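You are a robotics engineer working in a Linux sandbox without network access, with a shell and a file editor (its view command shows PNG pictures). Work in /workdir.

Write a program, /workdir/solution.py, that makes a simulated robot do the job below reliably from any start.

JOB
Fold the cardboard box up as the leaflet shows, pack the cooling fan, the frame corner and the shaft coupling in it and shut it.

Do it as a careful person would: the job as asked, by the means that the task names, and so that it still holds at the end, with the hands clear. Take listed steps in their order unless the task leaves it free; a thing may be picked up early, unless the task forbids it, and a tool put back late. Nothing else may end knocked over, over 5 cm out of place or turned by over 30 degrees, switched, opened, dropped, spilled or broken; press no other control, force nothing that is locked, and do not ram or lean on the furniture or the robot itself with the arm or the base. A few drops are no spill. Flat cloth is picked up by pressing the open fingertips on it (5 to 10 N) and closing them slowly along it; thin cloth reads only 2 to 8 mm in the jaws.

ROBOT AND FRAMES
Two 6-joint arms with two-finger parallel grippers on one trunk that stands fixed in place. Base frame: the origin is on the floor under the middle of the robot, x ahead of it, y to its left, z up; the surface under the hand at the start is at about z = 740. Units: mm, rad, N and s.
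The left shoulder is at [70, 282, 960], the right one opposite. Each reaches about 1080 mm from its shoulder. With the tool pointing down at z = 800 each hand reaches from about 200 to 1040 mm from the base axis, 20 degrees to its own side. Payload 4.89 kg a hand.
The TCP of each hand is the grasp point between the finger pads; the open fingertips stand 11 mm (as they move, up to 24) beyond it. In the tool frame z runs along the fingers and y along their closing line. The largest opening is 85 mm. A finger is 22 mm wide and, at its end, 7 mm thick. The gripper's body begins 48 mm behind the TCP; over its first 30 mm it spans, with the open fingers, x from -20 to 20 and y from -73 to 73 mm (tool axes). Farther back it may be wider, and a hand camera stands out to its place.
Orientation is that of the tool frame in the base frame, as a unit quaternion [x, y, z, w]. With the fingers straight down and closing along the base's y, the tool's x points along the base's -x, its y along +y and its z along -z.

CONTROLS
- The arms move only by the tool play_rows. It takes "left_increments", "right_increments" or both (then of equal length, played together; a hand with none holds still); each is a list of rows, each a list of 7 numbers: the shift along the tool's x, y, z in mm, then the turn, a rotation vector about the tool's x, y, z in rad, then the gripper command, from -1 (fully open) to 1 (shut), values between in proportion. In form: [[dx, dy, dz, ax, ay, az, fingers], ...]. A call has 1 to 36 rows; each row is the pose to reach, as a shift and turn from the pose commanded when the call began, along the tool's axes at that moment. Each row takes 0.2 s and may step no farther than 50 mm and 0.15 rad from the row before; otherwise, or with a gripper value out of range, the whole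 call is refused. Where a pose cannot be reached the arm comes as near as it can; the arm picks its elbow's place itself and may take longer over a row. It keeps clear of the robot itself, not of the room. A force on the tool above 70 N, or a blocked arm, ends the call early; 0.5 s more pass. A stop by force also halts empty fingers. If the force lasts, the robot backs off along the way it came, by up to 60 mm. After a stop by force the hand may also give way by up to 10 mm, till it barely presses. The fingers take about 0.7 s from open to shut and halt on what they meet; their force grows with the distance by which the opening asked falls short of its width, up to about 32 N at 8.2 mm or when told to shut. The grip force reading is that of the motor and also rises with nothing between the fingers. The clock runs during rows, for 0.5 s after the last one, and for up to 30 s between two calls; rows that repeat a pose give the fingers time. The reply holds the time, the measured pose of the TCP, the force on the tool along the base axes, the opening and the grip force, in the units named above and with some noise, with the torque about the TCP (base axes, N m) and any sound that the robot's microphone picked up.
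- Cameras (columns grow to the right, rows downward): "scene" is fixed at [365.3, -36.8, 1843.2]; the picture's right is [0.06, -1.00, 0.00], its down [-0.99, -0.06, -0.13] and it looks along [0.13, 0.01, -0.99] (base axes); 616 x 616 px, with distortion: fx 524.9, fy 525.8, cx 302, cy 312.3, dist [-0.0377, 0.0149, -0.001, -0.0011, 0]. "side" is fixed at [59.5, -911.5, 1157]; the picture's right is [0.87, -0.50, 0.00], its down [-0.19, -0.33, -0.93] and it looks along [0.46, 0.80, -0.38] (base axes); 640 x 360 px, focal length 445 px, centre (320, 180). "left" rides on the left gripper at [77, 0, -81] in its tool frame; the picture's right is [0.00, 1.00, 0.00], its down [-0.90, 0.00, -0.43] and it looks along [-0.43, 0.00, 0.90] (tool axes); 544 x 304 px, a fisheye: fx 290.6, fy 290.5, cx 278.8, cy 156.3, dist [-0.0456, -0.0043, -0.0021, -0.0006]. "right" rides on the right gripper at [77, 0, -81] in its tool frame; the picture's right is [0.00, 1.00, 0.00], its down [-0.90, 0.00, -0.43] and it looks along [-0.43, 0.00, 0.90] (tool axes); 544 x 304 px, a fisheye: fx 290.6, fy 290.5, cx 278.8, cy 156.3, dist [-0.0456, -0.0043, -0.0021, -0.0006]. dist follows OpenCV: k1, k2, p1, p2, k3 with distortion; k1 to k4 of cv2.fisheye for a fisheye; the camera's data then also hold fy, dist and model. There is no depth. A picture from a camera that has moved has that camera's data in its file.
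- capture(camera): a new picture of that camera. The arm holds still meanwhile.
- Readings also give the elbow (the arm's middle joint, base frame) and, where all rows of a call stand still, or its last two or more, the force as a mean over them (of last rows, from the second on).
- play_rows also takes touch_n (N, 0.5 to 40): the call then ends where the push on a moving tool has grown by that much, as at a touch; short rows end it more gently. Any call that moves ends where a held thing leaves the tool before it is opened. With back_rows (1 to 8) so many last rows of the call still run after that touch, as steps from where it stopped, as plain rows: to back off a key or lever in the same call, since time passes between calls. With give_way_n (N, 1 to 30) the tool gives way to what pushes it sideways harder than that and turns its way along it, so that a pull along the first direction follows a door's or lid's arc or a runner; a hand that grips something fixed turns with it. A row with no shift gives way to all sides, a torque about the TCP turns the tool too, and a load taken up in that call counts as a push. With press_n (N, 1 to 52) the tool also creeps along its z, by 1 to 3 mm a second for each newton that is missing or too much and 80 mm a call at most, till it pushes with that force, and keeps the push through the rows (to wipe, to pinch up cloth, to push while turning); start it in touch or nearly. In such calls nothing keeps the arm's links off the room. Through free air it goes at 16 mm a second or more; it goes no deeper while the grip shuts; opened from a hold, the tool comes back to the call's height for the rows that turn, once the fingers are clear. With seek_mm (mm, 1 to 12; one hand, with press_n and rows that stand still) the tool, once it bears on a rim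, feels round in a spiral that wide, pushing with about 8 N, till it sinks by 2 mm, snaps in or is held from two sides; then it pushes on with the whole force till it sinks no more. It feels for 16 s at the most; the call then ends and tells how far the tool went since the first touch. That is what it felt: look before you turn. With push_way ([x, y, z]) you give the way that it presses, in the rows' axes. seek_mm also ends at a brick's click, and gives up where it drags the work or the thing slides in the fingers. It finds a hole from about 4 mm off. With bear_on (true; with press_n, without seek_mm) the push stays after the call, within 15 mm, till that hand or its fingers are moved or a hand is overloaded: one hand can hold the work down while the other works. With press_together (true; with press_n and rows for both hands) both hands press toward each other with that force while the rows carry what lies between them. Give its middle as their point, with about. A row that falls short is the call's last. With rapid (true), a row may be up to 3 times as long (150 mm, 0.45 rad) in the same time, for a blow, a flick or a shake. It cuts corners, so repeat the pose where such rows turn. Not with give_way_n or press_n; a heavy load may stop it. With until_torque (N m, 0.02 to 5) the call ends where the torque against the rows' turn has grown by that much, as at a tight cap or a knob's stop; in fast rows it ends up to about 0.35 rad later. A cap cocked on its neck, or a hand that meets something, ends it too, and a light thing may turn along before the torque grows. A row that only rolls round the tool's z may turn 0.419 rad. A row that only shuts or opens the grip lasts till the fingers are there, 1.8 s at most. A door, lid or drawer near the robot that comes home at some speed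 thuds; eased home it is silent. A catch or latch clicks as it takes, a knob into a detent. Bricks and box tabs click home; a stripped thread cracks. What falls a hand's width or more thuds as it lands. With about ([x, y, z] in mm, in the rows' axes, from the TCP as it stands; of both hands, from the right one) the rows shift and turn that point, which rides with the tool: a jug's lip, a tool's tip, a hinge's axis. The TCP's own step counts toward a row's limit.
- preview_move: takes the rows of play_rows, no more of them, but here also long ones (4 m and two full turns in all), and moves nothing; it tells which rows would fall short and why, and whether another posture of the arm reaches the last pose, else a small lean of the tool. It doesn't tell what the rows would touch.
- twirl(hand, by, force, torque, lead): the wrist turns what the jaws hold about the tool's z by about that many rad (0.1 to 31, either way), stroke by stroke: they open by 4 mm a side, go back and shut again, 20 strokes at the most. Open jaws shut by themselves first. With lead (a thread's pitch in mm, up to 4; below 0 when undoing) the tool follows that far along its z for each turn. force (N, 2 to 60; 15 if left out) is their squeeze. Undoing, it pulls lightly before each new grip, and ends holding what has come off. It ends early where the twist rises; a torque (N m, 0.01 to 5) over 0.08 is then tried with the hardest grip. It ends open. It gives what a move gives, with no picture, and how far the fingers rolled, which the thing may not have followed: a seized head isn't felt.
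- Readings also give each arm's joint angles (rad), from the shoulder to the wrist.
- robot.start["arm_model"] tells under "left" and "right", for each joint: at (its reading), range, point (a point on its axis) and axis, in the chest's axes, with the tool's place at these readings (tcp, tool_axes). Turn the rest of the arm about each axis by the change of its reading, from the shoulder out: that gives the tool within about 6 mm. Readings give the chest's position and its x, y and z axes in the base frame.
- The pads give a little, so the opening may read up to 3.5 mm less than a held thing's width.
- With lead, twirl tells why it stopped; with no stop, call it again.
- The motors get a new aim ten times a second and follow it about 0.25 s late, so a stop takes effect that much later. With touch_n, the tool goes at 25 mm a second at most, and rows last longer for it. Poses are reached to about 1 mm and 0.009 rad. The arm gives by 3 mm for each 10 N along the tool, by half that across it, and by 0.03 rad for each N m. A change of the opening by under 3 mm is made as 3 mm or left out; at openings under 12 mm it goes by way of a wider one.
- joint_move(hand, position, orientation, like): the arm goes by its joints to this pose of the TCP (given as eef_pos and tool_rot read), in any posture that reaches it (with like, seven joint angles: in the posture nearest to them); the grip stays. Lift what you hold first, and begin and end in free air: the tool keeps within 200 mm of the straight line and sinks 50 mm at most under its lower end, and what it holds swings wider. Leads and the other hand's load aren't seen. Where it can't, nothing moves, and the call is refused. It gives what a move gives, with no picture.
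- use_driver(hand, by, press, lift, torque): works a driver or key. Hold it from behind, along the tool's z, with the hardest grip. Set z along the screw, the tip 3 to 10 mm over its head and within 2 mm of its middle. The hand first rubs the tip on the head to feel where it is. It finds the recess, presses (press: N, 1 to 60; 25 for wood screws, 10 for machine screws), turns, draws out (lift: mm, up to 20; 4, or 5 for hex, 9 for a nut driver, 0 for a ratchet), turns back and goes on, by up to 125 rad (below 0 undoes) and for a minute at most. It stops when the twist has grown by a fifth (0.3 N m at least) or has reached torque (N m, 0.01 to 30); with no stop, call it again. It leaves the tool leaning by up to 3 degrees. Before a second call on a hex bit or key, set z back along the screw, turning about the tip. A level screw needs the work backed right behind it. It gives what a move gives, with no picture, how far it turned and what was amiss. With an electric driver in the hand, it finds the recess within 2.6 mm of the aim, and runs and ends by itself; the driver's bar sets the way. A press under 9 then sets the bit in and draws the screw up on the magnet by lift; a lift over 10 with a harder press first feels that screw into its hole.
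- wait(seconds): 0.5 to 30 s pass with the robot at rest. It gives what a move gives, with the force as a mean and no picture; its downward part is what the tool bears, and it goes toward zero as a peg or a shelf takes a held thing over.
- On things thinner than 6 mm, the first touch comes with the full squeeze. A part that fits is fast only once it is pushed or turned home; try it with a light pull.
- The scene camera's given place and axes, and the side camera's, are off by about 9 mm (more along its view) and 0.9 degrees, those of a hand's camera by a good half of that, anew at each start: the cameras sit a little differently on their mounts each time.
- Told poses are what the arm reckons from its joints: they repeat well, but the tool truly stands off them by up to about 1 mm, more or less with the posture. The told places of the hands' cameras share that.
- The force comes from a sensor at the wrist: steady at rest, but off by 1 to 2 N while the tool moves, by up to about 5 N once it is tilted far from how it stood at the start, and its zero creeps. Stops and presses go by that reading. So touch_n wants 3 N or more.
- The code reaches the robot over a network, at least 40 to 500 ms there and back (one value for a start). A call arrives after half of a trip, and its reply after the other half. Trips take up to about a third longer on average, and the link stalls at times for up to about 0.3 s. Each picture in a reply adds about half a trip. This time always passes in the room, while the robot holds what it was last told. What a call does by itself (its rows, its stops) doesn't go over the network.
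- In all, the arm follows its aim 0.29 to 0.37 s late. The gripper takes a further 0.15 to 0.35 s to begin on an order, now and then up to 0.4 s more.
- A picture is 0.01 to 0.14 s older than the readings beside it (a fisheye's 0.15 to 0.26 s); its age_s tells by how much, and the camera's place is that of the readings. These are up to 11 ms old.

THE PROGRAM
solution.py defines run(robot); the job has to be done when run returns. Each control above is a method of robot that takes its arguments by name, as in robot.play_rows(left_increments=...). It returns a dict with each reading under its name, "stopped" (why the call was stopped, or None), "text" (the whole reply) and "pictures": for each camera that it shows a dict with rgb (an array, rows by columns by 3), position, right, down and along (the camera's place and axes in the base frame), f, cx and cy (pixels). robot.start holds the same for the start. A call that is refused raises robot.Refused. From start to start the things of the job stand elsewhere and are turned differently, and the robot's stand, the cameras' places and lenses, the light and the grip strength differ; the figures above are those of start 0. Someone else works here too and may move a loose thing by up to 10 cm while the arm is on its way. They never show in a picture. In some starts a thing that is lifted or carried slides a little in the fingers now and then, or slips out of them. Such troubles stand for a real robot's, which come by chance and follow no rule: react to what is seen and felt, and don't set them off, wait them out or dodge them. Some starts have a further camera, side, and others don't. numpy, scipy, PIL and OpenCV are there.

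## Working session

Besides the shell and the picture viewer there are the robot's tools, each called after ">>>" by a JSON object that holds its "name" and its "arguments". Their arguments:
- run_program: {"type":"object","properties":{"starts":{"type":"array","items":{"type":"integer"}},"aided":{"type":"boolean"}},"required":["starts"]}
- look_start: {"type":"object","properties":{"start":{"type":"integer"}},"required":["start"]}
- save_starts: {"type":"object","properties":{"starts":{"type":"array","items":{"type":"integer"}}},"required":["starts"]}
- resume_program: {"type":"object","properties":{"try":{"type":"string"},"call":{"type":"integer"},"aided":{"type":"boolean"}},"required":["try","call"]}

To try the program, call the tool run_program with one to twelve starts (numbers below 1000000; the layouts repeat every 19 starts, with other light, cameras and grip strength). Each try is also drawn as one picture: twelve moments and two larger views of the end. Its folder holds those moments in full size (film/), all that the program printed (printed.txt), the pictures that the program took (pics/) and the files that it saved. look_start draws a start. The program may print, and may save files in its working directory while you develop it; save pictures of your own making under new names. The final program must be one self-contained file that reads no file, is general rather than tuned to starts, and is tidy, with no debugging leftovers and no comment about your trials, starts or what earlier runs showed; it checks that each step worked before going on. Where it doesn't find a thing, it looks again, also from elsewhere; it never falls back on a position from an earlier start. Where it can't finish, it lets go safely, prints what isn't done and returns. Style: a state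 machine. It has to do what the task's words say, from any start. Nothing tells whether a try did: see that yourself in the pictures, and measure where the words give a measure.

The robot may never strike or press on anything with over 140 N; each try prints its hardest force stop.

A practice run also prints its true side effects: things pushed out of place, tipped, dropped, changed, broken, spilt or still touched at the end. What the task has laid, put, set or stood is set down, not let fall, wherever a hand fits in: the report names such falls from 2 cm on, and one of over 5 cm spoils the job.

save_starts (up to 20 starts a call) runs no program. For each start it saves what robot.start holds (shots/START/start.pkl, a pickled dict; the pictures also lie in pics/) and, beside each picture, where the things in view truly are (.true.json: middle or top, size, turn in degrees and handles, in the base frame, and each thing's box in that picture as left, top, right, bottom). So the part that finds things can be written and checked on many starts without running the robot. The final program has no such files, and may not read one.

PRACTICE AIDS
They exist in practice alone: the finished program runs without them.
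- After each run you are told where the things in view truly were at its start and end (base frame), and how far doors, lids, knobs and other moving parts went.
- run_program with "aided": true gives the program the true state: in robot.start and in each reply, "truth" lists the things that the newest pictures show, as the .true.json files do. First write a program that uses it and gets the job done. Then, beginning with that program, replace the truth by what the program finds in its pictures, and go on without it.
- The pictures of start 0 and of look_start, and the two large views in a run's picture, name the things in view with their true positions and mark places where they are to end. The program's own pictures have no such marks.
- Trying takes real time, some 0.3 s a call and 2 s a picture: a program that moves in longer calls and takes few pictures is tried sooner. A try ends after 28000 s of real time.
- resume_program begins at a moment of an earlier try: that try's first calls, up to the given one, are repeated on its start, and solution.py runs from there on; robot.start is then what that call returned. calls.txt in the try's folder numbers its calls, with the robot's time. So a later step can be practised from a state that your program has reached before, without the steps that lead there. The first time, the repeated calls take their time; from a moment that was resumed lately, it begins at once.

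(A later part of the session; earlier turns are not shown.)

>>> {"name": "run_program", "arguments": {"starts": [5,9,8], "aided": true}}

```text
start 5: the program ran to its end; ended at 523 s after 207 calls; force stops 0; side effects: none; picture: runs/033_start5/film.png
truly, at the start (base frame, mm): cardboard box middle [472.0, -186.0, 741.0], turned 174.0 degrees; cooling fan middle [669.0, 101.0, 758.0], turned -134.0 degrees; cardboard box inside top [472.0, -188.0, 743.0], turned 174.0 degrees; frame corner middle [613.0, 166.0, 762.0], turned -148.0 degrees; shaft coupling middle [558.0, 231.0, 763.0], turned -140.0 degrees; cardboard box left back ear middle [584.0, -307.0, 741.0], turned to 0.0 degrees (shut 90.0, open 0.0); cardboard box leaflet middle [812.0, -261.0, 873.0], turned -103.0 degrees; cardboard box left side middle [596.0, -200.0, 741.0], turned to 0.0 degrees (shut 90.0, open 0.0); cardboard box left lid wing middle [561.0, -414.0, 741.0], turned to 0.0 degrees (shut 90.0, open 0.0); cardboard box back wall middle [460.0, -294.0, 741.0], turned to -0.0 degrees (shut 90.0, open 0.0); spares board middle [613.0, 166.0, 744.0], turned -140.0 degrees; cardboard box lid middle [449.0, -398.0, 741.0], turned to 0.0 degrees (shut 90.0, open 0.0); cardboard box left front ear middle [608.0, -93.0, 741.0], turned to -0.0 degrees (shut 90.0, open 0.0); cardboard box lid flap middle [437.0, -497.0, 741.0], turned to 0.0 degrees (shut 90.0, open 0.0); cardboard box front wall middle [485.0, -77.0, 741.0], turned to -0.0 degrees (shut 90.0, open 0.0); cardboard box right back ear middle [337.0, -279.0, 741.0], turned to 0.0 degrees (shut 90.0, open 0.0)
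truly, at the end (base frame, mm): cardboard box middle [517.0, -299.0, 742.0], turned 179.0 degrees; cooling fan middle [669.0, 101.0, 758.0], turned -134.0 degrees; cardboard box inside top [517.0, -301.0, 743.0], turned 179.0 degrees; frame corner middle [613.0, 166.0, 762.0], turned -148.0 degrees; shaft coupling middle [558.0, 231.0, 763.0], turned -140.0 degrees; cardboard box inner wall middle [518.0, -210.0, 796.0], turned to 61.6 degrees (shut 90.0, open 0.0); cardboard box wall top middle [518.0, -182.0, 787.0], turned to 55.4 degrees (shut 90.0, open 0.0); cardboard box right front ear middle [450.0, -218.0, 770.0], turned to 85.7 degrees (shut 90.0, open 0.0); cardboard box front wall middle [518.0, -199.0, 763.0], turned to 49.4 degrees (shut 90.0, open 0.0); cardboard box left front ear middle [586.0, -220.0, 770.0], turned to 85.9 degrees (shut 90.0, open 0.0); cardboard box right side middle [419.0, -298.0, 769.0], turned to 88.2 degrees (shut 90.0, open 0.0); cardboard box lid middle [514.0, -512.0, 741.0], turned to 0.1 degrees (shut 90.0, open 0.0); cardboard box lid flap middle [512.0, -612.0, 742.0], turned to 0.1 degrees (shut 90.0, open 0.0); cardboard box right lid wing middle [400.0, -514.0, 742.0], turned to 0.5 degrees (shut 90.0, open 0.0); cardboard box left lid wing middle [604.0, -517.0, 763.0], turned to 93.7 degrees (shut 90.0, open 0.0); cardboard box left side middle [614.0, -300.0, 769.0], turned to 88.5 degrees (shut 90.0, open 0.0)
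truly, parts that move: cardboard box left back ear turns from 90 (shut) to 0 (open) degrees: 0 at the start, -57.7 to 157.6 on the way, 85.7 at the end; cardboard box left side turns from 90 (shut) to 0 (open) degrees: 0 at the start, 0 to 152.8 on the way, 88.5 at the end; cardboard box left lid wing turns from 90 (shut) to 0 (open) degrees: 0 at the start, 0 to 93.7 on the way, 93.7 at the end; cardboard box back wall turns from 90 (shut) to 0 (open) degrees: -0 at the start, -0.2 to 0.4 on the way, -0.1 at the end; cardboard box lid turns from 90 (shut) to 0 (open) degrees: 0 at the start, -0.4 to 0.2 on the way, 0.1 at the end; cardboard box left front ear turns from 90 (shut) to 0 (open) degrees: -0 at the start, -57.7 to 156.9 on the way, 85.9 at the end; cardboard box lid flap turns from 90 (shut) to 0 (open) degrees: 0 at the start, 0 to 0.1 on the way, 0.1 at the end; cardboard box front wall turns from 90 (shut) to 0 (open) degrees: -0 at the start, -0 to 90.5 on the way, 49.4 at the end

start 9: the program ran to its end; ended at 502 s after 211 calls; force stops 0; side effects: none; picture: runs/033_start9/film.png
truly, at the start (base frame, mm): cardboard box middle [420.0, -55.0, 741.0], turned -179.0 degrees; cooling fan middle [543.0, 267.0, 758.0], turned -118.0 degrees; cardboard box inside top [420.0, -57.0, 743.0], turned -179.0 degrees; frame corner middle [472.0, 315.0, 762.0], turned -132.0 degrees; shaft coupling middle [402.0, 363.0, 763.0], turned -124.0 degrees; cardboard box leaflet middle [707.0, -160.0, 873.0], turned -89.0 degrees; cardboard box left side middle [544.0, -52.0, 741.0], turned to 0.0 degrees (shut 90.0, open 0.0); cardboard box left front ear middle [541.0, 56.0, 741.0], turned to -0.0 degrees (shut 90.0, open 0.0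); cardboard box left back ear middle [547.0, -160.0, 741.0], turned to 0.0 degrees (shut 90.0, open 0.0); spares board middle [472.0, 315.0, 744.0], turned -124.0 degrees; cardboard box front wall middle [417.0, 54.0, 741.0], turned to -0.0 degrees (shut 90.0, open 0.0); cardboard box wall top middle [416.0, 85.0, 741.0], turned to -0.0 degrees (shut 90.0, open 0.0); cardboard box inner wall middle [415.0, 115.0, 741.0], turned to -0.0 degrees (shut 90.0, open 0.0); cardboard box back wall middle [423.0, -164.0, 741.0], turned to -0.0 degrees (shut 90.0, open 0.0); cardboard box left lid wing middle [539.0, -269.0, 741.0], turned to 0.0 degrees (shut 90.0, open 0.0); cardboard box right side middle [296.0, -58.0, 741.0], turned to 0.0 degrees (shut 90.0, open 0.0)
truly, at the end (base frame, mm): cardboard box middle [439.0, 64.0, 741.0], turned -179.0 degrees; cooling fan middle [543.0, 267.0, 758.0], turned -118.0 degrees; cardboard box inside top [439.0, 62.0, 743.0], turned -179.0 degrees; frame corner middle [472.0, 315.0, 762.0], turned -132.0 degrees; shaft coupling middle [402.0, 363.0, 763.0], turned -124.0 degrees; cardboard box lid flap middle [441.0, -183.0, 891.0], turned to 52.8 degrees (shut 90.0, open 0.0); cardboard box right lid wing middle [349.0, -113.0, 841.0], turned to 92.9 degrees (shut 90.0, open 0.0); cardboard box lid middle [440.0, -122.0, 822.0], turned to -0.1 degrees (shut 90.0, open 0.0); cardboard box wall top middle [438.0, 142.0, 796.0], turned to 90.8 degrees (shut 90.0, open 0.0); cardboard box left lid wing middle [532.0, -111.0, 841.0], turned to 90.4 degrees (shut 90.0, open 0.0); cardboard box right front ear middle [371.0, 141.0, 769.0], turned to 89.6 degrees (shut 90.0, open 0.0); cardboard box front wall middle [438.0, 146.0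, 769.0], turned to 89.5 degrees (shut 90.0, open 0.0); cardboard box inner wall middle [438.0, 138.0, 769.0], turned to 88.5 degrees (shut 90.0, open 0.0); cardboard box left front ear middle [505.0, 143.0, 769.0], turned to 89.6 degrees (shut 90.0, open 0.0); cardboard box right side middle [342.0, 63.0, 769.0], turned to 89.9 degrees (shut 90.0, open 0.0); cardboard box left side middle [535.0, 65.0, 769.0], turned to 90.0 degrees (shut 90.0, open 0.0)
truly, parts that move: cardboard box left side turns from 90 (shut) to 0 (open) degrees: 0 at the start, 0 to 153.9 on the way, 90 at the end; cardboard box left front ear turns from 90 (shut) to 0 (open) degrees: -0 at the start, -60.5 to 157.5 on the way, 89.6 at the end; cardboard box left back ear turns from 90 (shut) to 0 (open) degrees: 0 at the start, -60.5 to 157.2 on the way, 89.6 at the end; cardboard box front wall turns from 90 (shut) to 0 (open) degrees: -0 at the start, -0 to 90.5 on the way, 89.5 at the end; cardboard box wall top turns from 90 (shut) to 0 (open) degrees: -0 at the start, -0 to 97.7 on the way, 90.8 at the end; cardboard box inner wall turns from 90 (shut) to 0 (open) degrees: -0 at the start, -0 to 108.3 on the way, 88.5 at the end; cardboard box back wall turns from 90 (shut) to 0 (open) degrees: -0 at the start, -0.2 to 0.4 on the way, 0 at the end; cardboard box left lid wing turns from 90 (shut) to 0 (open) degrees: 0 at the start, 0 to 93.8 on the way, 90.4 at the end

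start 8: the program ran to its end; ended at 472 s after 240 calls; force stops 0; side effects: none; picture: runs/033_start8/film.png
truly, at the start (base frame, mm): cardboard box middle [431.0, -305.0, 741.0], turned -145.0 degrees; cooling fan middle [339.0, 105.0, 758.0], turned 86.0 degrees; cardboard box inside top [432.0, -306.0, 743.0], turned -145.0 degrees; frame corner middle [422.0, 89.0, 762.0], turned 72.0 degrees; shaft coupling middle [506.0, 74.0, 763.0], turned 80.0 degrees; cardboard box left lid wing middle [647.0, -418.0, 741.0], turned to 0.0 degrees (shut 90.0, open 0.0); cardboard box lid middle [552.0, -480.0, 741.0], turned to 0.0 degrees (shut 90.0, open 0.0); cardboard box lid flap middle [609.0, -562.0, 741.0], turned to 0.0 degrees (shut 90.0, open 0.0); cardboard box left back ear middle [594.0, -323.0, 741.0], turned to 0.0 degrees (shut 90.0, open 0.0); cardboard box back wall middle [493.0, -395.0, 741.0], turned to -0.0 degrees (shut 90.0, open 0.0); cardboard box leaflet middle [797.0, -274.0, 873.0], turned -92.0 degrees; cardboard box right lid wing middle [461.0, -547.0, 741.0], turned to 0.0 degrees (shut 90.0, open 0.0); spares board middle [422.0, 89.0, 744.0], turned 80.0 degrees; cardboard box right back ear middle [390.0, -464.0, 741.0], turned to 0.0 degrees (shut 90.0, open 0.0); cardboard box left side middle [533.0, -234.0, 741.0], turned to 0.0 degrees (shut 90.0, open 0.0); cardboard box left front ear middle [471.0, -146.0, 741.0], turned to -0.0 degrees (shut 90.0, open 0.0)
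truly, at the end (base frame, mm): cardboard box middle [535.0, -335.0, 742.0], turned 180.0 degrees; cooling fan middle [339.0, 105.0, 758.0], turned 86.0 degrees; cardboard box inside top [535.0, -337.0, 743.0], turned 180.0 degrees; frame corner middle [422.0, 89.0, 762.0], turned 72.0 degrees; shaft coupling middle [506.0, 74.0, 763.0], turned 80.0 degrees; cardboard box inner wall middle [535.0, -241.0, 795.0], turned to 62.3 degrees (shut 90.0, open 0.0); cardboard box wall top middle [535.0, -214.0, 783.0], turned to 55.3 degrees (shut 90.0, open 0.0); cardboard box right front ear middle [466.0, -254.0, 770.0], turned to 84.1 degrees (shut 90.0, open 0.0); cardboard box front wall middle [535.0, -234.0, 761.0], turned to 43.6 degrees (shut 90.0, open 0.0); cardboard box right lid wing middle [444.0, -552.0, 763.0], turned to 93.2 degrees (shut 90.0, open 0.0); cardboard box lid flap middle [534.0, -639.0, 760.0], turned to 52.8 degrees (shut 90.0, open 0.0); cardboard box left front ear middle [603.0, -254.0, 770.0], turned to 84.8 degrees (shut 90.0, open 0.0); cardboard box right side middle [437.0, -335.0, 769.0], turned to 87.3 degrees (shut 90.0, open 0.0); cardboard box lid middle [535.0, -549.0, 741.0], turned to 0.0 degrees (shut 90.0, open 0.0); cardboard box left lid wing middle [625.0, -552.0, 763.0], turned to 93.8 degrees (shut 90.0, open 0.0); cardboard box left side middle [632.0, -335.0, 769.0], turned to 88.2 degrees (shut 90.0, open 0.0)
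truly, parts that move: cardboard box left lid wing turns from 90 (shut) to 0 (open) degrees: 0 at the start, 0 to 93.9 on the way, 93.8 at the end; cardboard box lid turns from 90 (shut) to 0 (open) degrees: 0 at the start, -0.4 to 0.2 on the way, 0 at the end; cardboard box lid flap turns from 90 (shut) to 0 (open) degrees: 0 at the start, 0 to 52.9 on the way, 52.8 at the end; cardboard box left back ear turns from 90 (shut) to 0 (open) degrees: 0 at the start, -54.6 to 157 on the way, 84.4 at the end; cardboard box back wall turns from 90 (shut) to 0 (open) degrees: -0 at the start, -0.2 to 0.4 on the way, -0 at the end; cardboard box right lid wing turns from 90 (shut) to 0 (open) degrees: 0 at the start, 0 to 93.2 on the way, 93.2 at the end; cardboard box right back ear turns from 90 (shut) to 0 (open) degrees: 0 at the start, -48.5 to 156.7 on the way, 84.1 at the end; cardboard box left side turns from 90 (shut) to 0 (open) degrees: 0 at the start, 0 to 151.6 on the way, 88.2 at the end
```

```bash
cd /workdir && cat > sm.sh <<'E'
#!/bin/bash
# summary of a run's logs: sm.sh 033 [maxlines]
for d in $(ls -d /workdir/runs/$1_start* | sort -t t -k4 -V); do echo "## $(basename $d)"
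grep -v "sight\|^    #" $d/log.txt | grep -v "fit.*q0.[789]\|fit.*q1" | awk '/^== [A-Z]/{printf "%s%s ", substr($2,1,7),$3; n=1; next} {if(n)print ""; n=0; print substr($0,1,170)}' | head -${2:-30}
grep "out of reach\|leant\|thud\|blocked\|limit" $d/log.txt | grep "^    #" | sed 's/\(#[0-9]*\).* w[0-9]* /\1 /; s/ out of reach, approached as far as the arm can//' | cut -c1-170 | head -6
done
E
chmod +x sm.sh; ./sm.sh 033
```

```text
## 033_start5
SURVEY#0 FAR_SID#11 NEAR_SI#28 
  plan NEAR_SIDE from [ 473.7 -186.6   -6.8] margin [-1.4] to [ 510.  -296.6    0. ] work [18.2] body [30.] 1 previews 1.4s
BACK_EA#58 FRONT_E#78 FRONT_W#98 INNER_W#111 FAR_WIN#137 NEAR_WI#155 
  plan NEAR_WING from [ 517.5 -298.9   -1.1] margin [-16.3] to [ 540.  -338.9    0. ] work [28.4] body [32.] 1 previews 0.7s
NEAR_WING: something is in the way of the left hand
NEAR_WI#167 
  plan NEAR_WING from [ 517.6 -298.8   -1.1] margin [-16.1] to [ 540.  -338.8    0. ] work [28.4] body [32.] 1 previews 0.7s
NEAR_WING: something is in the way of the left hand
NEAR_WI#177 
  plan NEAR_WING from [ 517.6 -298.8   -1.1] margin [-16.] to [ 540.  -338.8    0. ] work [28.4] body [32.] 1 previews 0.7s
NEAR_WING: something is in the way of the left hand
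NEAR_WI#187 
  plan NEAR_WING from [ 517.5 -298.9   -1.1] margin [-16.1] to [ 540.  -338.9    0. ] work [28.4] body [32.] 1 previews 0.7s
NEAR_WING: something is in the way of the left hand
NEAR_WI#197 
  plan NEAR_WING from [ 518.1 -298.7   -1.2] margin [-16.1] to [ 540.  -348.7    0. ] work [33.5] body [32.5] 1 previews 0.7s
NEAR_WING: something is in the way of the left hand
  #207 521s fit l+r q0.64 [60. 69.] [ 517.1 -299.3   -1. ] moved [-1.  -0.6  0.2] err [ 0.1 -0.3 -0. ] {'front': 72}  0.2s
Not done: NEAR_WING, FLAP, BACK_WALL, PACK, SHUT
== end #207 521s pics 45 {'NEAR_WING0': 5}
## 033_start8
SURVEY#0 FAR_SID#11 NEAR_SI#28 
  plan NEAR_SIDE from [ 430.7 -305.    34.3] margin [-75.1] to [ 530. -335.    0.] work [17.1] body [28.8] 1 previews 1.3s
BACK_EA#58 FRONT_E#78 FRONT_W#98 INNER_W#111 FAR_WIN#136 NEAR_WI#154 
  #165 388s fit r q0.67 [67.] [ 536.1 -337.1   -0.4] moved [-0.5 -0.4  0.1] err [ 0.1 -1.1 -0.4]   0.1s
  #165 388s fit r q0.67 [67.] [ 536.1 -337.1   -0.4] moved [-0.5 -0.4  0.1] err [ 0.1 -1.1 -0.4]   0.1s
FLAP#165 
  #176 410s fit r q0.64 [64.] [ 536.7 -336.6   -0.4] moved [ 0.6  0.5 -0. ] err [ 0.7 -0.6 -0.4]   0.1s
  #176 410s fit r q0.64 [64.] [ 536.8 -336.    -0.5] moved [ 0.7 -2.8 -0.1] err [ 0.8  0.  -0.5]   0.1s
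BACK_WA#176 
  #181 416s fit l+r q0.64 [62. 66.] [ 536.3 -331.6   -0.6] moved [-0.5  4.3 -0.1] err [ 1.3  4.4 -0.6] {'front': 57, 'rim': 86, 'flap': 43}  0.2s
  #181 416s fit l+r q0.65 [64. 66.] [ 536.2 -331.6   -0.5] moved [-0.7  0.3 -0.1] err [ 1.2  4.4 -0.5] {'front': 57, 'rim': 86, 'flap': 43}  0.2s
BACK_WALL: something is in the way of the left hand
  #187 425s fit l+r q0.61 [60. 61.] [ 536.2 -331.1   -0.6] moved [-0.   0.5 -0. ] err [ 1.2  3.9 -0.6] {'front': 57, 'rim': 86, 'flap': 43}  0.2s
  #187 425s fit l+r q0.61 [60. 61.] [ 536.2 -331.1   -0.6] moved [-0.   0.5 -0. ] err [ 1.2  3.9 -0.6] {'front': 57, 'rim': 86, 'flap': 43}  0.2s
BACK_WA#187 
  #190 425s fit l+r q0.62 [62. 62.] [ 536.2 -331.    -0.6] moved [ 0.   0.1 -0. ] err [ 1.2  4.  -0.6] {'front': 57, 'rim': 86, 'flap': 43}  0.2s
  #190 425s fit l+r q0.62 [62. 62.] [ 536.2 -331.    -0.6] moved [ 0.   0.1 -0. ] err [ 1.2  4.  -0.6] {'front': 57, 'rim': 86, 'flap': 43}  0.2s
  plan BACK_WALL from [ 536.2 -331.    -0.6] margin [25.8] to [ 530. -291.    0.] work [26.] body [64.9] 8 previews 0.4s
BACK_WALL: something is in the way of the left hand
BACK_WA#205 
  plan BACK_WALL from [ 535.9 -330.5   -0.5] margin [25.9] to [ 530.  -310.5    0. ] work [26.1] body [62.] 3 previews 0.3s
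BACK_WALL: something is in the way of the left hand
BACK_WA#218 
  #221 451s fit l+r q0.57 [54. 59.] [ 536.2 -331.9   -0.6] moved [ 0.  -1.7 -0. ] err [ 1.2  4.1 -0.6] {'front': 59, 'rim': 86, 'flap': 44}  0.2s
BACK_WALL: something is in the way of the left hand
  #227 461s fit l+r q0.60 [54. 65.] [ 535.4 -334.8   -0.5] moved [-0.6 -4.8  0.1] err [ 0.4  0.2 -0.5] {'front': 79}  0.2s
  #227 461s fit l+r q0.60 [54. 65.] [ 535.4 -334.8   -0.5] moved [-0.6 -4.8  0.1] err [ 0.4  0.2 -0.5] {'front': 79}  0.2s
  #229 461s fit l+r q0.60 [55. 65.] [ 535.1 -334.8   -0.4] moved [-0.9 -4.7  0.2] err [ 0.1  0.2 -0.4] {'front': 78}  0.2s
  #229 461s fit l+r q0.60 [55. 65.] [ 535.1 -334.8   -0.4] moved [-0.9 -4.7  0.2] err [ 0.1  0.2 -0.4] {'front': 78}  0.2s
BACK_WA#229 
## 033_start9
SURVEY#0 FAR_SID#11 
  plan FAR_SIDE from [420.8 -54.7   1.3] margin [-18.4] to [370.  -54.7   1.3] work [32.5] body [30.] 1 previews 0.2s
NEAR_SI#40 
  plan NEAR_SIDE from [375.  -54.8   1.3] margin [-30.7] to [ 450.  -214.8    0. ] work [33.2] body [27.6] 1 previews 1.3s
BACK_EA#70 FRONT_E#90 FRONT_W#110 INNER_W#123 FAR_WIN#136 
  #154 369s fit r q0.69 [69.] [ 456.3 -217.1   -1.1] moved [ 4.6 -0.3 -0.2] err [ 1.3 -1.1 -0.1]   0.1s
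NEAR_WI#154 
  plan NEAR_WING from [ 456.4 -216.8   -1.2] margin [-99.2] to [440.   63.2   0. ] work [26.4] body [61.3] 1 previews 0.7s
  #183 436s fit r q0.65 [65.] [439.8  62.6   0.4] moved [ 0.5 -0.4  0.3] err [ 0.8 -0.4  0.4] {'far wing': 95}  0.1s
  #183 436s fit r q0.65 [65.] [439.8  62.6   0.4] moved [ 0.5 -0.4  0.3] err [ 0.8 -0.4  0.4] {'far wing': 95}  0.1s
FLAP#183 
  #194 459s fit r q0.64 [64.] [439.6  62.6   0.7] moved [-0.3 -0.1  0.3] err [ 0.6 -0.4 -0.3] {'far wing': 95}  0.1s
  #194 459s fit r q0.64 [64.] [439.6  62.6   0.7] moved [-0.3 -0.1  0.3] err [ 0.6 -0.4 -0.3] {'far wing': 95}  0.1s
BACK_WA#194 
Traceback (most recent call last):
  File "solution.py", line 1514, in run
    try: job.run()
         ~~~~~~~^^
  File "solution.py", line 902, in run
    self.state = self.steps[self.state]()
                 ~~~~~~~~~~~~~~~~~~~~~~^^
  File "solution.py", line 1511, in f
    return step()
  File "solution.py", line 1273, in raise_back_wall
    self.look(back=(0, 90), lid=(0, 30))
    ~~~~~~~~~^^^^^^^^^^^^^^^^^^^^^^^^^^^
  File "solution.py", line 992, in look
    self.shape.update({name: fit.shape[name] for name in creases})
                             ~~~~~~~~~^^^^^^
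KeyError: 'lid'
```

```bash
cd /workdir && ls && wc -l src/*.py && cat src/p1.py
```

```text
dev
geo.py
lay.py
lib0.py
mk.sh
mont.py
ortho.py
pics
pr.sh
runs
shots
sm.sh
solution.py
src
start0
tmp
truth.py
  125 src/p1.py
  334 src/p2.py
  334 src/p3.py
  622 src/p4.py
 1415 total
"""Folds a mailer box from its flat blank, packs three parts in it and shuts it.

Box frame: origin on the table under the middle of the box's floor, Y towards the front wall,
X towards the far side wall, z up.  Lengths are in mm, angles in degrees.
"""
import re
from collections import Counter, namedtuple
from enum import Enum, auto

import cv2
import numpy as np
from scipy.optimize import least_squares
from scipy.spatial.transform import Rotation

TABLE_Z = 740.0
HANDS = ("left", "right")
XX, YY, ZZ = np.eye(3)
SIDE = {"left": 1, "right": -1}


class Trouble(Exception):
    """A step did not work as it should."""


# ---------------------------------------------------------------------------------------------
# Geometry

def unit(v):
    return np.asarray(v, float) / np.linalg.norm(v)


def cs(deg):
    return np.cos(np.radians(deg)), np.sin(np.radians(deg))


def turn(axis, deg):
    return Rotation.from_rotvec(unit(axis) * np.radians(deg)).as_matrix()


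def wrap(deg, period=360):
    return (deg + period / 2) % period - period / 2


def placed(pose, points):
    """Points of the box frame in the base frame, for a box at pose = (x, y, turn)."""
    c, s = cs(pose[2])
    p = np.asarray(points, float)
    out = p.copy()
    out[..., 0] = pose[0] + c * p[..., 0] - s * p[..., 1]
    out[..., 1] = pose[1] + s * p[..., 0] + c * p[..., 1]
    if p.shape[-1] == 3:
        out[..., 2] += TABLE_Z
    return out


def rect(x0, x1, y0, y1):
    return np.array([(x0, y0), (x1, y0), (x1, y1), (x0, y1)], float)


def outline_points(polygon, spacing):
    """Evenly spread points on a polygon's edges, and the edges' directions there."""
    points, ways = [], []
    for a, b in zip(polygon, np.roll(polygon, -1, 0)):
        n = max(1, int(round(np.linalg.norm(b - a) / spacing)))
        points += [a + (b - a) * (k + 0.5) / n for k in range(n)]
        ways += [unit(b - a)] * n
    return np.array(points), np.array(ways)


CARD = 3.0
FLOOR_X, FLOOR_Y = 96.5, 81.5
WALL = 55.2
EAR_Y = 78.2
LID_X, LID = 92.0, 153.1
FLAP_Y = FLOOR_Y + WALL + LID


def make_panels():
    """name: (parent, outward way, the crease's distance along it, outline in the flat blank)."""
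    panels = {
        "floor": (None, YY, 0, rect(-FLOOR_X, FLOOR_X, -FLOOR_Y, FLOOR_Y)),
        "front": ("floor", YY, FLOOR_Y, rect(-97.5, 97.5, FLOOR_Y, 136.5)),
        "rim": ("front", YY, 136.5, rect(-93.3, 93.3, 136.5, 143.4)),
        "inner": ("rim", YY, 143.4, [(-93.3, 143.4), (93.3, 143.4), (91, 196.2), (71, 196.2),
                                     (68, 198.7), (38, 198.7), (35, 196.2), (-35, 196.2),
                                     (-38, 198.7), (-68, 198.7), (-71, 196.2), (-91, 196.2)]),
        "back": ("floor", -YY, FLOOR_Y, rect(-97, 97, -FLOOR_Y - WALL, -FLOOR_Y)),
        "lid": ("back", -YY, FLOOR_Y + WALL, rect(-LID_X, LID_X, -FLAP_Y, -FLOOR_Y - WALL)),
        "flap": ("lid", -YY, FLAP_Y, [(-87, -FLAP_Y), (87, -FLAP_Y), (75.5, -336), (-75.5, -336)]),
    }
    ear = np.array([(98, EAR_Y), (149.8, EAR_Y), (149.8, 118), (139.5, 138), (98, 138)])
    wing = np.array([(LID_X, -142), (108, -149.4), (121.5, -163.6), (138.8, -193), (138.8, -264.5),
                     (LID_X, -282.5)])
    for name, sx in (("far", 1), ("near", -1)):
        side = name + " side"
        panels[side] = ("floor", sx * XX, FLOOR_X, rect(FLOOR_X, 151.5, -EAR_Y, EAR_Y) * (sx, 1))
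        panels[name + " front ear"] = (side, YY, EAR_Y, ear * (sx, 1))
        panels[name + " back ear"] = (side, -YY, EAR_Y, ear * (sx, -1))
        panels[name + " wing"] = ("lid", sx * XX, LID_X, wing * (sx, 1))
    return {k: (*v[:3], np.c_[v[3], np.full(len(v[3]), CARD / 2)]) for k, v in panels.items()}


PANELS = make_panels()
EDGES = {name: outline_points(panel[3], 7) for name, panel in PANELS.items()}


def panel_frames(shape):
    """Turn and shift of each panel in the box frame; shape gives the creases' angles."""
    frames = {None: (np.eye(3), np.zeros(3))}
    for name, (parent, way, distance, _) in PANELS.items():
        R, t = frames[parent]
        if shape.get(name):
            hinge = way * distance + ZZ * CARD / 2
            fold = turn(np.cross(way, ZZ), shape[name])
            R, t = R @ fold, t + R @ (hinge - fold @ hinge)
        frames[name] = R, t
    return frames


def panel_outlines(shape):
    """Points round each panel, in the box frame."""
    frames = panel_frames(shape)
    return [EDGES[name][0] @ frames[name][0].T + frames[name][1] for name in PANELS]
```

```bash
cd /workdir && cat src/p3.py
```

```text
# ---------------------------------------------------------------------------------------------
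# Moving the arms

# A waypoint in the box frame: the middle between the fingertips, the tool's axes, the opening and
# the least number of rows to get there.  What is left out stays as it is.
To = namedtuple("To", "tip axes width rows", defaults=(None, None, None, 1))
REST = To(rows=3)
DOWN = np.diag([-1.0, 1.0, -1.0])
CROSS = {"left": turn(ZZ, -90) @ DOWN, "right": turn(ZZ, 90) @ DOWN}


def lean(way, deg):
    """The turn that tilts a tool so that its body moves towards a level way."""
    return turn(np.cross(ZZ, way), deg)


def slowly(waypoint, rows):
    return waypoint._replace(rows=rows)


def finger_length(width):
    """How far the fingertips stand beyond the TCP: they swing on links as they close."""
    link, spread = 57.4, 36.8
    return 11 + np.sqrt(link**2 - (spread - (85 - width) / 2) ** 2) - np.sqrt(link**2 - spread**2)


class Arms:
    """Plays fingertip paths that are given in a frame lying on the table."""

    def __init__(self, robot):
        self.robot, self.reading = robot, robot.start
        self.frame = np.zeros(3)
        self.clicks = 0
        self.aims = {hand: (*self.measured(hand), float(np.clip(self.width(hand), 0, 85))) for hand in HANDS}
        chest, model = robot.start["chest position"], robot.start["arm_model"]
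        self.bases = {hand: np.add(chest, model[hand]["point"][0])[:2] for hand in HANDS}

    def measured(self, hand):
        return (np.array(self.reading[hand + "_eef_pos"], float),
                Rotation.from_quat(self.reading[hand + "_tool_rot"]).as_matrix())

    def sync(self, hand):
        self.aims[hand] = (*self.measured(hand), self.aims[hand][2])

    def in_frame(self, position, axes, width):
        back = turn(ZZ, -self.frame[2])
        tip = position + axes[:, 2] * finger_length(width) - (*self.frame[:2], TABLE_Z)
        return To(back @ tip, back @ axes, width)

    def now(self, hand):
        return self.in_frame(*self.measured(hand), self.aims[hand][2])

    def width(self, hand):
        return self.reading[hand + "_width"]

    def force(self, hand):
        return turn(ZZ, -self.frame[2]) @ self.reading[hand + "_contact_force"]

    def poses(self, hand, path, step, angle_step=0.13):
        """The TCP's poses in the base frame, row by row."""
        rows = []
        tip, axes, width, _ = self.in_frame(*self.aims[hand])
        for to in path:
            shift = np.zeros(3) if to.tip is None else np.subtract(to.tip, tip)
            swing = np.zeros(3) if to.axes is None else Rotation.from_matrix(axes.T @ to.axes).as_rotvec()
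            opening = width if to.width is None else to.width
            n = int(max(to.rows, np.ceil(np.linalg.norm(shift) / step), np.ceil(np.linalg.norm(swing) / angle_step)))
            for k in np.arange(1, n + 1) / n:
                R = turn(ZZ, self.frame[2]) @ axes @ Rotation.from_rotvec(swing * k).as_matrix()
                reach = finger_length(width + (opening - width) * k)
                rows.append((placed(self.frame, tip + shift * k) - R[:, 2] * reach, R, opening))
            tip, axes, width = tip + shift, axes @ Rotation.from_rotvec(swing).as_matrix(), opening
        return rows

    def padded(self, paths, *steps):
        poses = {hand: self.poses(hand, path, *steps) for hand, path in paths.items()}
        n = max(map(len, poses.values()))
        return {hand: rows + rows[-1:] * (n - len(rows)) for hand, rows in poses.items()}, n

    def increments(self, poses, rows=slice(None)):
        arguments = {}
        for hand in poses:
            start, axes, _ = self.aims[hand]
            arguments[hand + "_increments"] = [
                np.r_[axes.T @ (p - start), Rotation.from_matrix(axes.T @ R).as_rotvec(), 1 - w / 42.5].tolist()
                for p, R, w in poses[hand][rows]]
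        return arguments

    def play(self, paths, step=33, exact=True, carrying=False, **options):
        """Plays {hand: path}.  Tells whether a touch ended it; any other stop is trouble."""
        poses, n = self.padded(paths, step)
        done = 0
        while done < n:
            self.reading = self.robot.play_rows(**self.increments(poses, slice(done, done + 36)), **options)
            text, stopped = self.reading["text"], self.reading["stopped"]
            self.clicks += sum(line.count("click") for line in text.splitlines() if line.startswith("heard"))
            row = re.search(r"stopped in row (\d+)", text)
            played = int(row[1]) if row else min(36, n - done)
            short = max(map(float, re.findall(r"short by ([\d.]+) mm", text)), default=None)
            for hand in poses:
                self.aims[hand] = poses[hand][done + played - 1]
                if stopped or short is not None or "press_n" in options:
                    self.sync(hand)
            if exact and short is not None and short > 3:
                raise Trouble("a pose is out of reach")
            if stopped and "as much as was asked" in text:
                return True
            if stopped and (carrying or "held thing left" not in text):
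                raise Trouble(stopped)
            done += max(played - 1, 1) if stopped else played
            if short is not None and done < n:
                raise Trouble("the way is out of reach")
        return False

    def move(self, hand, *path, **options):
        return self.play({hand: path}, **options)

    def travel(self, paths):
        """A quick move through free air, which ends at rest."""
        for hand in paths:
            self.sync(hand)
        self.play({hand: [*path, To(rows=2)] for hand, path in paths.items()}, step=42, exact=False)
        for hand in paths:
            self.sync(hand)

    def lower(self, hand, *path, **options):
        """A move that has to meet nothing."""
        if self.move(hand, *path, touch_n=5, **options):
            raise Trouble(f"something is in the way of the {hand} hand")

    def feel(self, hand, to, **options):
        """Goes on gently till the hand touches; gives the pose there."""
        if not self.move(hand, to, touch_n=3.5, step=2, **options):
            raise Trouble(f"the {hand} hand felt nothing")
        return self.now(hand)

    def press(self, hand, force, path=(To(rows=6),), way=-ZZ, **options):
        self.sync(hand)
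        push_way = (self.now(hand).axes.T @ way).tolist()
        self.move(hand, *path, press_n=force, push_way=push_way, **options)

    def grip(self, hand, low, high, what):
        self.move(hand, To(width=0), REST, To(rows=2))
        self.check_grip(hand, low, high, what)

    def check_grip(self, hand, low, high, what):
        if not low <= self.width(hand) <= high:
            raise Trouble(f"the {what} is not in the {hand} hand")

    def can_reach(self, frame, paths):
        """Asks the robot whether it could play these paths on a box lying at another place."""
        here, self.frame = self.frame, np.asarray(frame, float)
        arguments = self.increments(self.padded(paths, np.inf, np.inf)[0])
        self.frame = here
        try:
            return "fall short" not in self.robot.preview_move(**arguments)["text"]
        except self.robot.Refused:
            return False


# ---------------------------------------------------------------------------------------------
# How each crease is worked

class Hold(namedtuple("Hold", "hand y tilt force")):
    """Shut fingertips pinning the card to the table, leaning away from the other hand."""

    def at(self, height):
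        return To((0, self.y, height), lean(YY * SIDE[self.hand], self.tilt) @ DOWN, 0)


class Fold:
    """A flat panel that one finger's pad first lifts by its edge, and then bends past its aim."""

    WIDTH = 30

    def __init__(self, name, hand, axes, offset, lift, radius, bend, dwell, rest, strokes=1):
        _, self.way, self.crease, outline = PANELS[name]
        self.length = (outline @ self.way).max() - self.crease
        self.name, self.hand, self.axes, self.offset = name, hand, axes, offset
        self.lift, self.radius, self.bend, self.dwell, self.rest = lift, radius, bend, dwell, rest
        self.strokes = strokes

    def pad(self, out, up, tilt=0, rows=1):
        """The outer finger's tip so far out from the crease and up from the table."""
        R = lean(self.way, tilt)
        tip = self.way * (self.crease + out) + self.offset + ZZ * up - R @ self.way * self.WIDTH / 2
        return To(tip, R @ self.axes, self.WIDTH, rows)

    def pad_of(self, pose):
        across = pose.axes[:, 1]
        tip = pose.tip + across * np.sign(across @ self.way) * self.WIDTH / 2
        return tip @ self.way - self.crease, tip[2]

    def pushing(self, angle):
        """The pad behind the panel as that stands at an angle."""
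        (c, s), length = cs(angle), self.length
        if angle > 90:
            return self.pad(self.radius * c + 1.5 * s, 1.5 + self.radius * s - 1.5 * c)
        inward = np.interp(angle, [30, 60, 90], [3, 6, 0])
        under = np.interp(angle, [30, 60, 90], [7, 11, length - self.radius])
        return self.pad((length - inward) * c + 1.5 * s, 1.5 + length * s - under,
                        np.interp(angle, [30, 90], [20, 0]))

    def key_poses(self):
        return [self.pad(self.length + 8, 100, 8), self.pad(self.length + 9, 2, 20),
                self.pushing(40), self.pushing(90), self.pushing(self.bend)]

    def probe(self):
        return (self.way * (self.crease + self.length + 10) + self.offset)[:2]


def ear_pose(sx, sy, angle, width=0, height=41):
    """Fingers astride the ear at the corner (sx, sy), as that stands at an angle."""
    c, s = cs(angle)
    return To((sx * (FLOOR_X - 45 * s), sy * (EAR_Y + 45 * c), height), turn(ZZ, sx * sy * (angle - 90)) @ DOWN, width)


def ear_key_poses(sy):
    return [ear_pose(1, sy, -22, 45), ear_pose(1, sy, 70), ear_pose(1, sy, 158), ear_pose(1, sy, 90),
            ear_pose(-1, sy, 90), ear_pose(-1, sy, -22, 45), ear_pose(-1, sy, 70), ear_pose(-1, sy, 158)]


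def peg_pose(y, z, tilt, width, rows=1):
    """Open fingers over the front wall, given by the tip of the inner one."""
    R = lean(YY, tilt)
    return To(np.array([0, y, z]) + R @ YY * width / 2, R @ DOWN, width, rows)


def on_lid(back, lid, along, inward):
    """(Y, z) of a point that is so far along the lid and off its inner face."""
    (cb, sb), (c, s) = cs(back), cs(back + lid)
    return (-FLOOR_Y - WALL * cb - along * c + inward * s, 1.5 + WALL * sb + along * s + inward * c)


def wing_pose(back, width=0, off=0):
    """The right hand on the far wing, by which it raises lid and back wall as one."""
    y, z = on_lid(back, 0, 85 + 0.7 * off, 18 + off)
    return To((89.5, y, z), turn(XX, -back) @ lean(-YY, 47) @ CROSS["left"], width)


def push_pose(back, lid, gap=0, along=60):
    """Shut fingertips of the right hand behind the lid."""
    tilt = np.interp(back + lid, [37, 65, 105, 180], [75, 60, 50, 25])
    y, z = on_lid(back, lid, along, -1.5 - gap - 7 * abs(cs(tilt + back + lid - 90)[0]))
    return To((0, y, z), lean(-YY, tilt) @ DOWN, 0)


def cup_pose(lid, gap=0, rows=1):
    """The right hand with one fingertip behind the back wall and the other on the lid."""
    upper, lower = np.array(on_lid(90, lid, 55, -1.5 - gap)), np.array([-83.0 - gap, 38])
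    dy, dz = upper - lower
    return To((0, *(upper + lower) / 2), lean(-YY, np.degrees(np.arctan2(dz, dy))) @ DOWN, np.hypot(dy, dz), rows)


def front_pose(y, z, rows=1):
    """The left hand's open fingers, side by side, with their inner edges at (Y, z)."""
    c, s = cs(28)
    return To((0, y + 11 * c, z - 11 * s), lean(YY, 28) @ CROSS["left"], 60, rows)


def flap_pose(lid, flap, gap=0, rows=1):
    """The left hand's fingers behind the lid's flap."""
    (c, s), out, off = cs(flap), np.interp(lid, [63, 77], [28, 22]), 1.5 + gap
    return front_pose(*on_lid(90, lid, LID + out * c + off * s, out * s - off * c), rows)


FAR_SIDE = Fold("far side", "right", CROSS["right"], -20 * YY, 32, 44, 174, 6, (75, 110), 2)
NEAR_SIDE = Fold("near side", "left", CROSS["left"], 20 * YY, 32, 44, 174, 6, (75, 110), 2)
INNER_WALL = Fold("inner", "left", DOWN, 0 * XX, 42, 44, 90, 0, None)
FAR_WING = Fold("far wing", "right", CROSS["right"], -232 * YY, 36, 38, 176, 10, (88, 112))
NEAR_WING = Fold("near wing", "right", CROSS["right"], -232 * YY, 36, 38, 176, 10, (88, 112))
FLAP = Fold("flap", "right", DOWN, 35 * XX, 35, 37, 105, 2, (40, 80))
FRONT_GRIP = To(np.array([-48, EAR_Y, 35]), lean(-XX, 12) @ DOWN, 40)


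class State(Enum):
    SURVEY = auto()
    FAR_SIDE = auto()
    NEAR_SIDE = auto()
    BACK_EARS = auto()
    FRONT_EARS = auto()
    FRONT_WALL = auto()
    INNER_WALL = auto()
    FAR_WING = auto()
    NEAR_WING = auto()
    FLAP = auto()
    BACK_WALL = auto()
    PACK = auto()
    SHUT = auto()
    DONE = auto()


# What a step needs of the box's place (bare zones, table under probes, poses within reach), how
# the box is held meanwhile, and the creases' angles after it.
Task = namedtuple("Task", "hold zones probes poses result")


def fold_task(fold, hold, zone, result):
    return Task(hold, [zone], [fold.probe()], {fold.hand: fold.key_poses()}, result)


ON_LID = Hold("left", -170, 42, 45)
FRONT_TASK = Task(Hold("right", -45, 35, 40), [rect(-35, 35, 130, 250)], [INNER_WALL.probe()],
                  {"left": [INNER_WALL.pad(64, 2, 20), peg_pose(120, 85, 20, 60), peg_pose(52, 18, 0, 32)]},
                  {"front": 47, "rim": 27, "inner": 6})
LID_ZONES = [rect(-100, 138, -300, -140), rect(-75, 75, -420, -300), rect(-60, 60, 80, 125)]
SHUT_POSES = {"left": [front_pose(83.5, 48)] * 3 + [front_pose(125, 110), flap_pose(58, 55, 15), flap_pose(77, 109)],
              "right": [To((0, -340, 160), lean(-YY, 60) @ DOWN, 0), push_pose(37, 0, 25, 100),
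                        push_pose(90, 15), cup_pose(42), cup_pose(58), cup_pose(77)]}
TASKS = {
    State.FAR_SIDE: fold_task(FAR_SIDE, Hold("left", 50, 35, 45), rect(140, 210, -75, 35),
                              {"far side": 88, "far front ear": -35, "far back ear": -35}),
    State.NEAR_SIDE: fold_task(NEAR_SIDE, Hold("right", -50, 35, 45), rect(-205, -140, -10, 50),
                               {"near side": 88, "near front ear": -35, "near back ear": -35}),
    State.BACK_EARS: Task(Hold("left", 50, 35, 20), [rect(-145, 145, -150, -60)], [],
                          {"right": ear_key_poses(-1)}, {"far back ear": 86, "near back ear": 86}),
    State.FRONT_EARS: Task(Hold("right", -45, 35, 20), [rect(-145, 145, 60, 150)], [],
                           {"left": ear_key_poses(1)}, {"far front ear": 86, "near front ear": 86}),
    State.FRONT_WALL: FRONT_TASK,
    State.INNER_WALL: FRONT_TASK._replace(result={"front": 90, "rim": 90, "inner": 90, "far side": 89, "near side": 89,
                                                  "far front ear": 90, "near front ear": 90}),
    State.FAR_WING: fold_task(FAR_WING, ON_LID, rect(130, 198, -285, -180), {"far wing": 97}),
    State.NEAR_WING: fold_task(NEAR_WING, ON_LID, rect(-195, -130, -260, -205), {"near wing": 97}),
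    State.FLAP: fold_task(FLAP, ON_LID, rect(10, 60, -390, -330), {"flap": 55}),
    State.BACK_WALL: Task(None, LID_ZONES, [], {"left": [FRONT_GRIP], "right": [
        wing_pose(0, 40, 50), wing_pose(0), wing_pose(45), wing_pose(92)]}, {"back": 40}),
    State.SHUT: Task(None, LID_ZONES, [], SHUT_POSES, {"back": 88, "lid": 91, "flap": 89}),
}


def key_poses(task):
    return {**task.poses, **({task.hold.hand: [task.hold.at(110), task.hold.at(5)]} if task.hold else {})}
```

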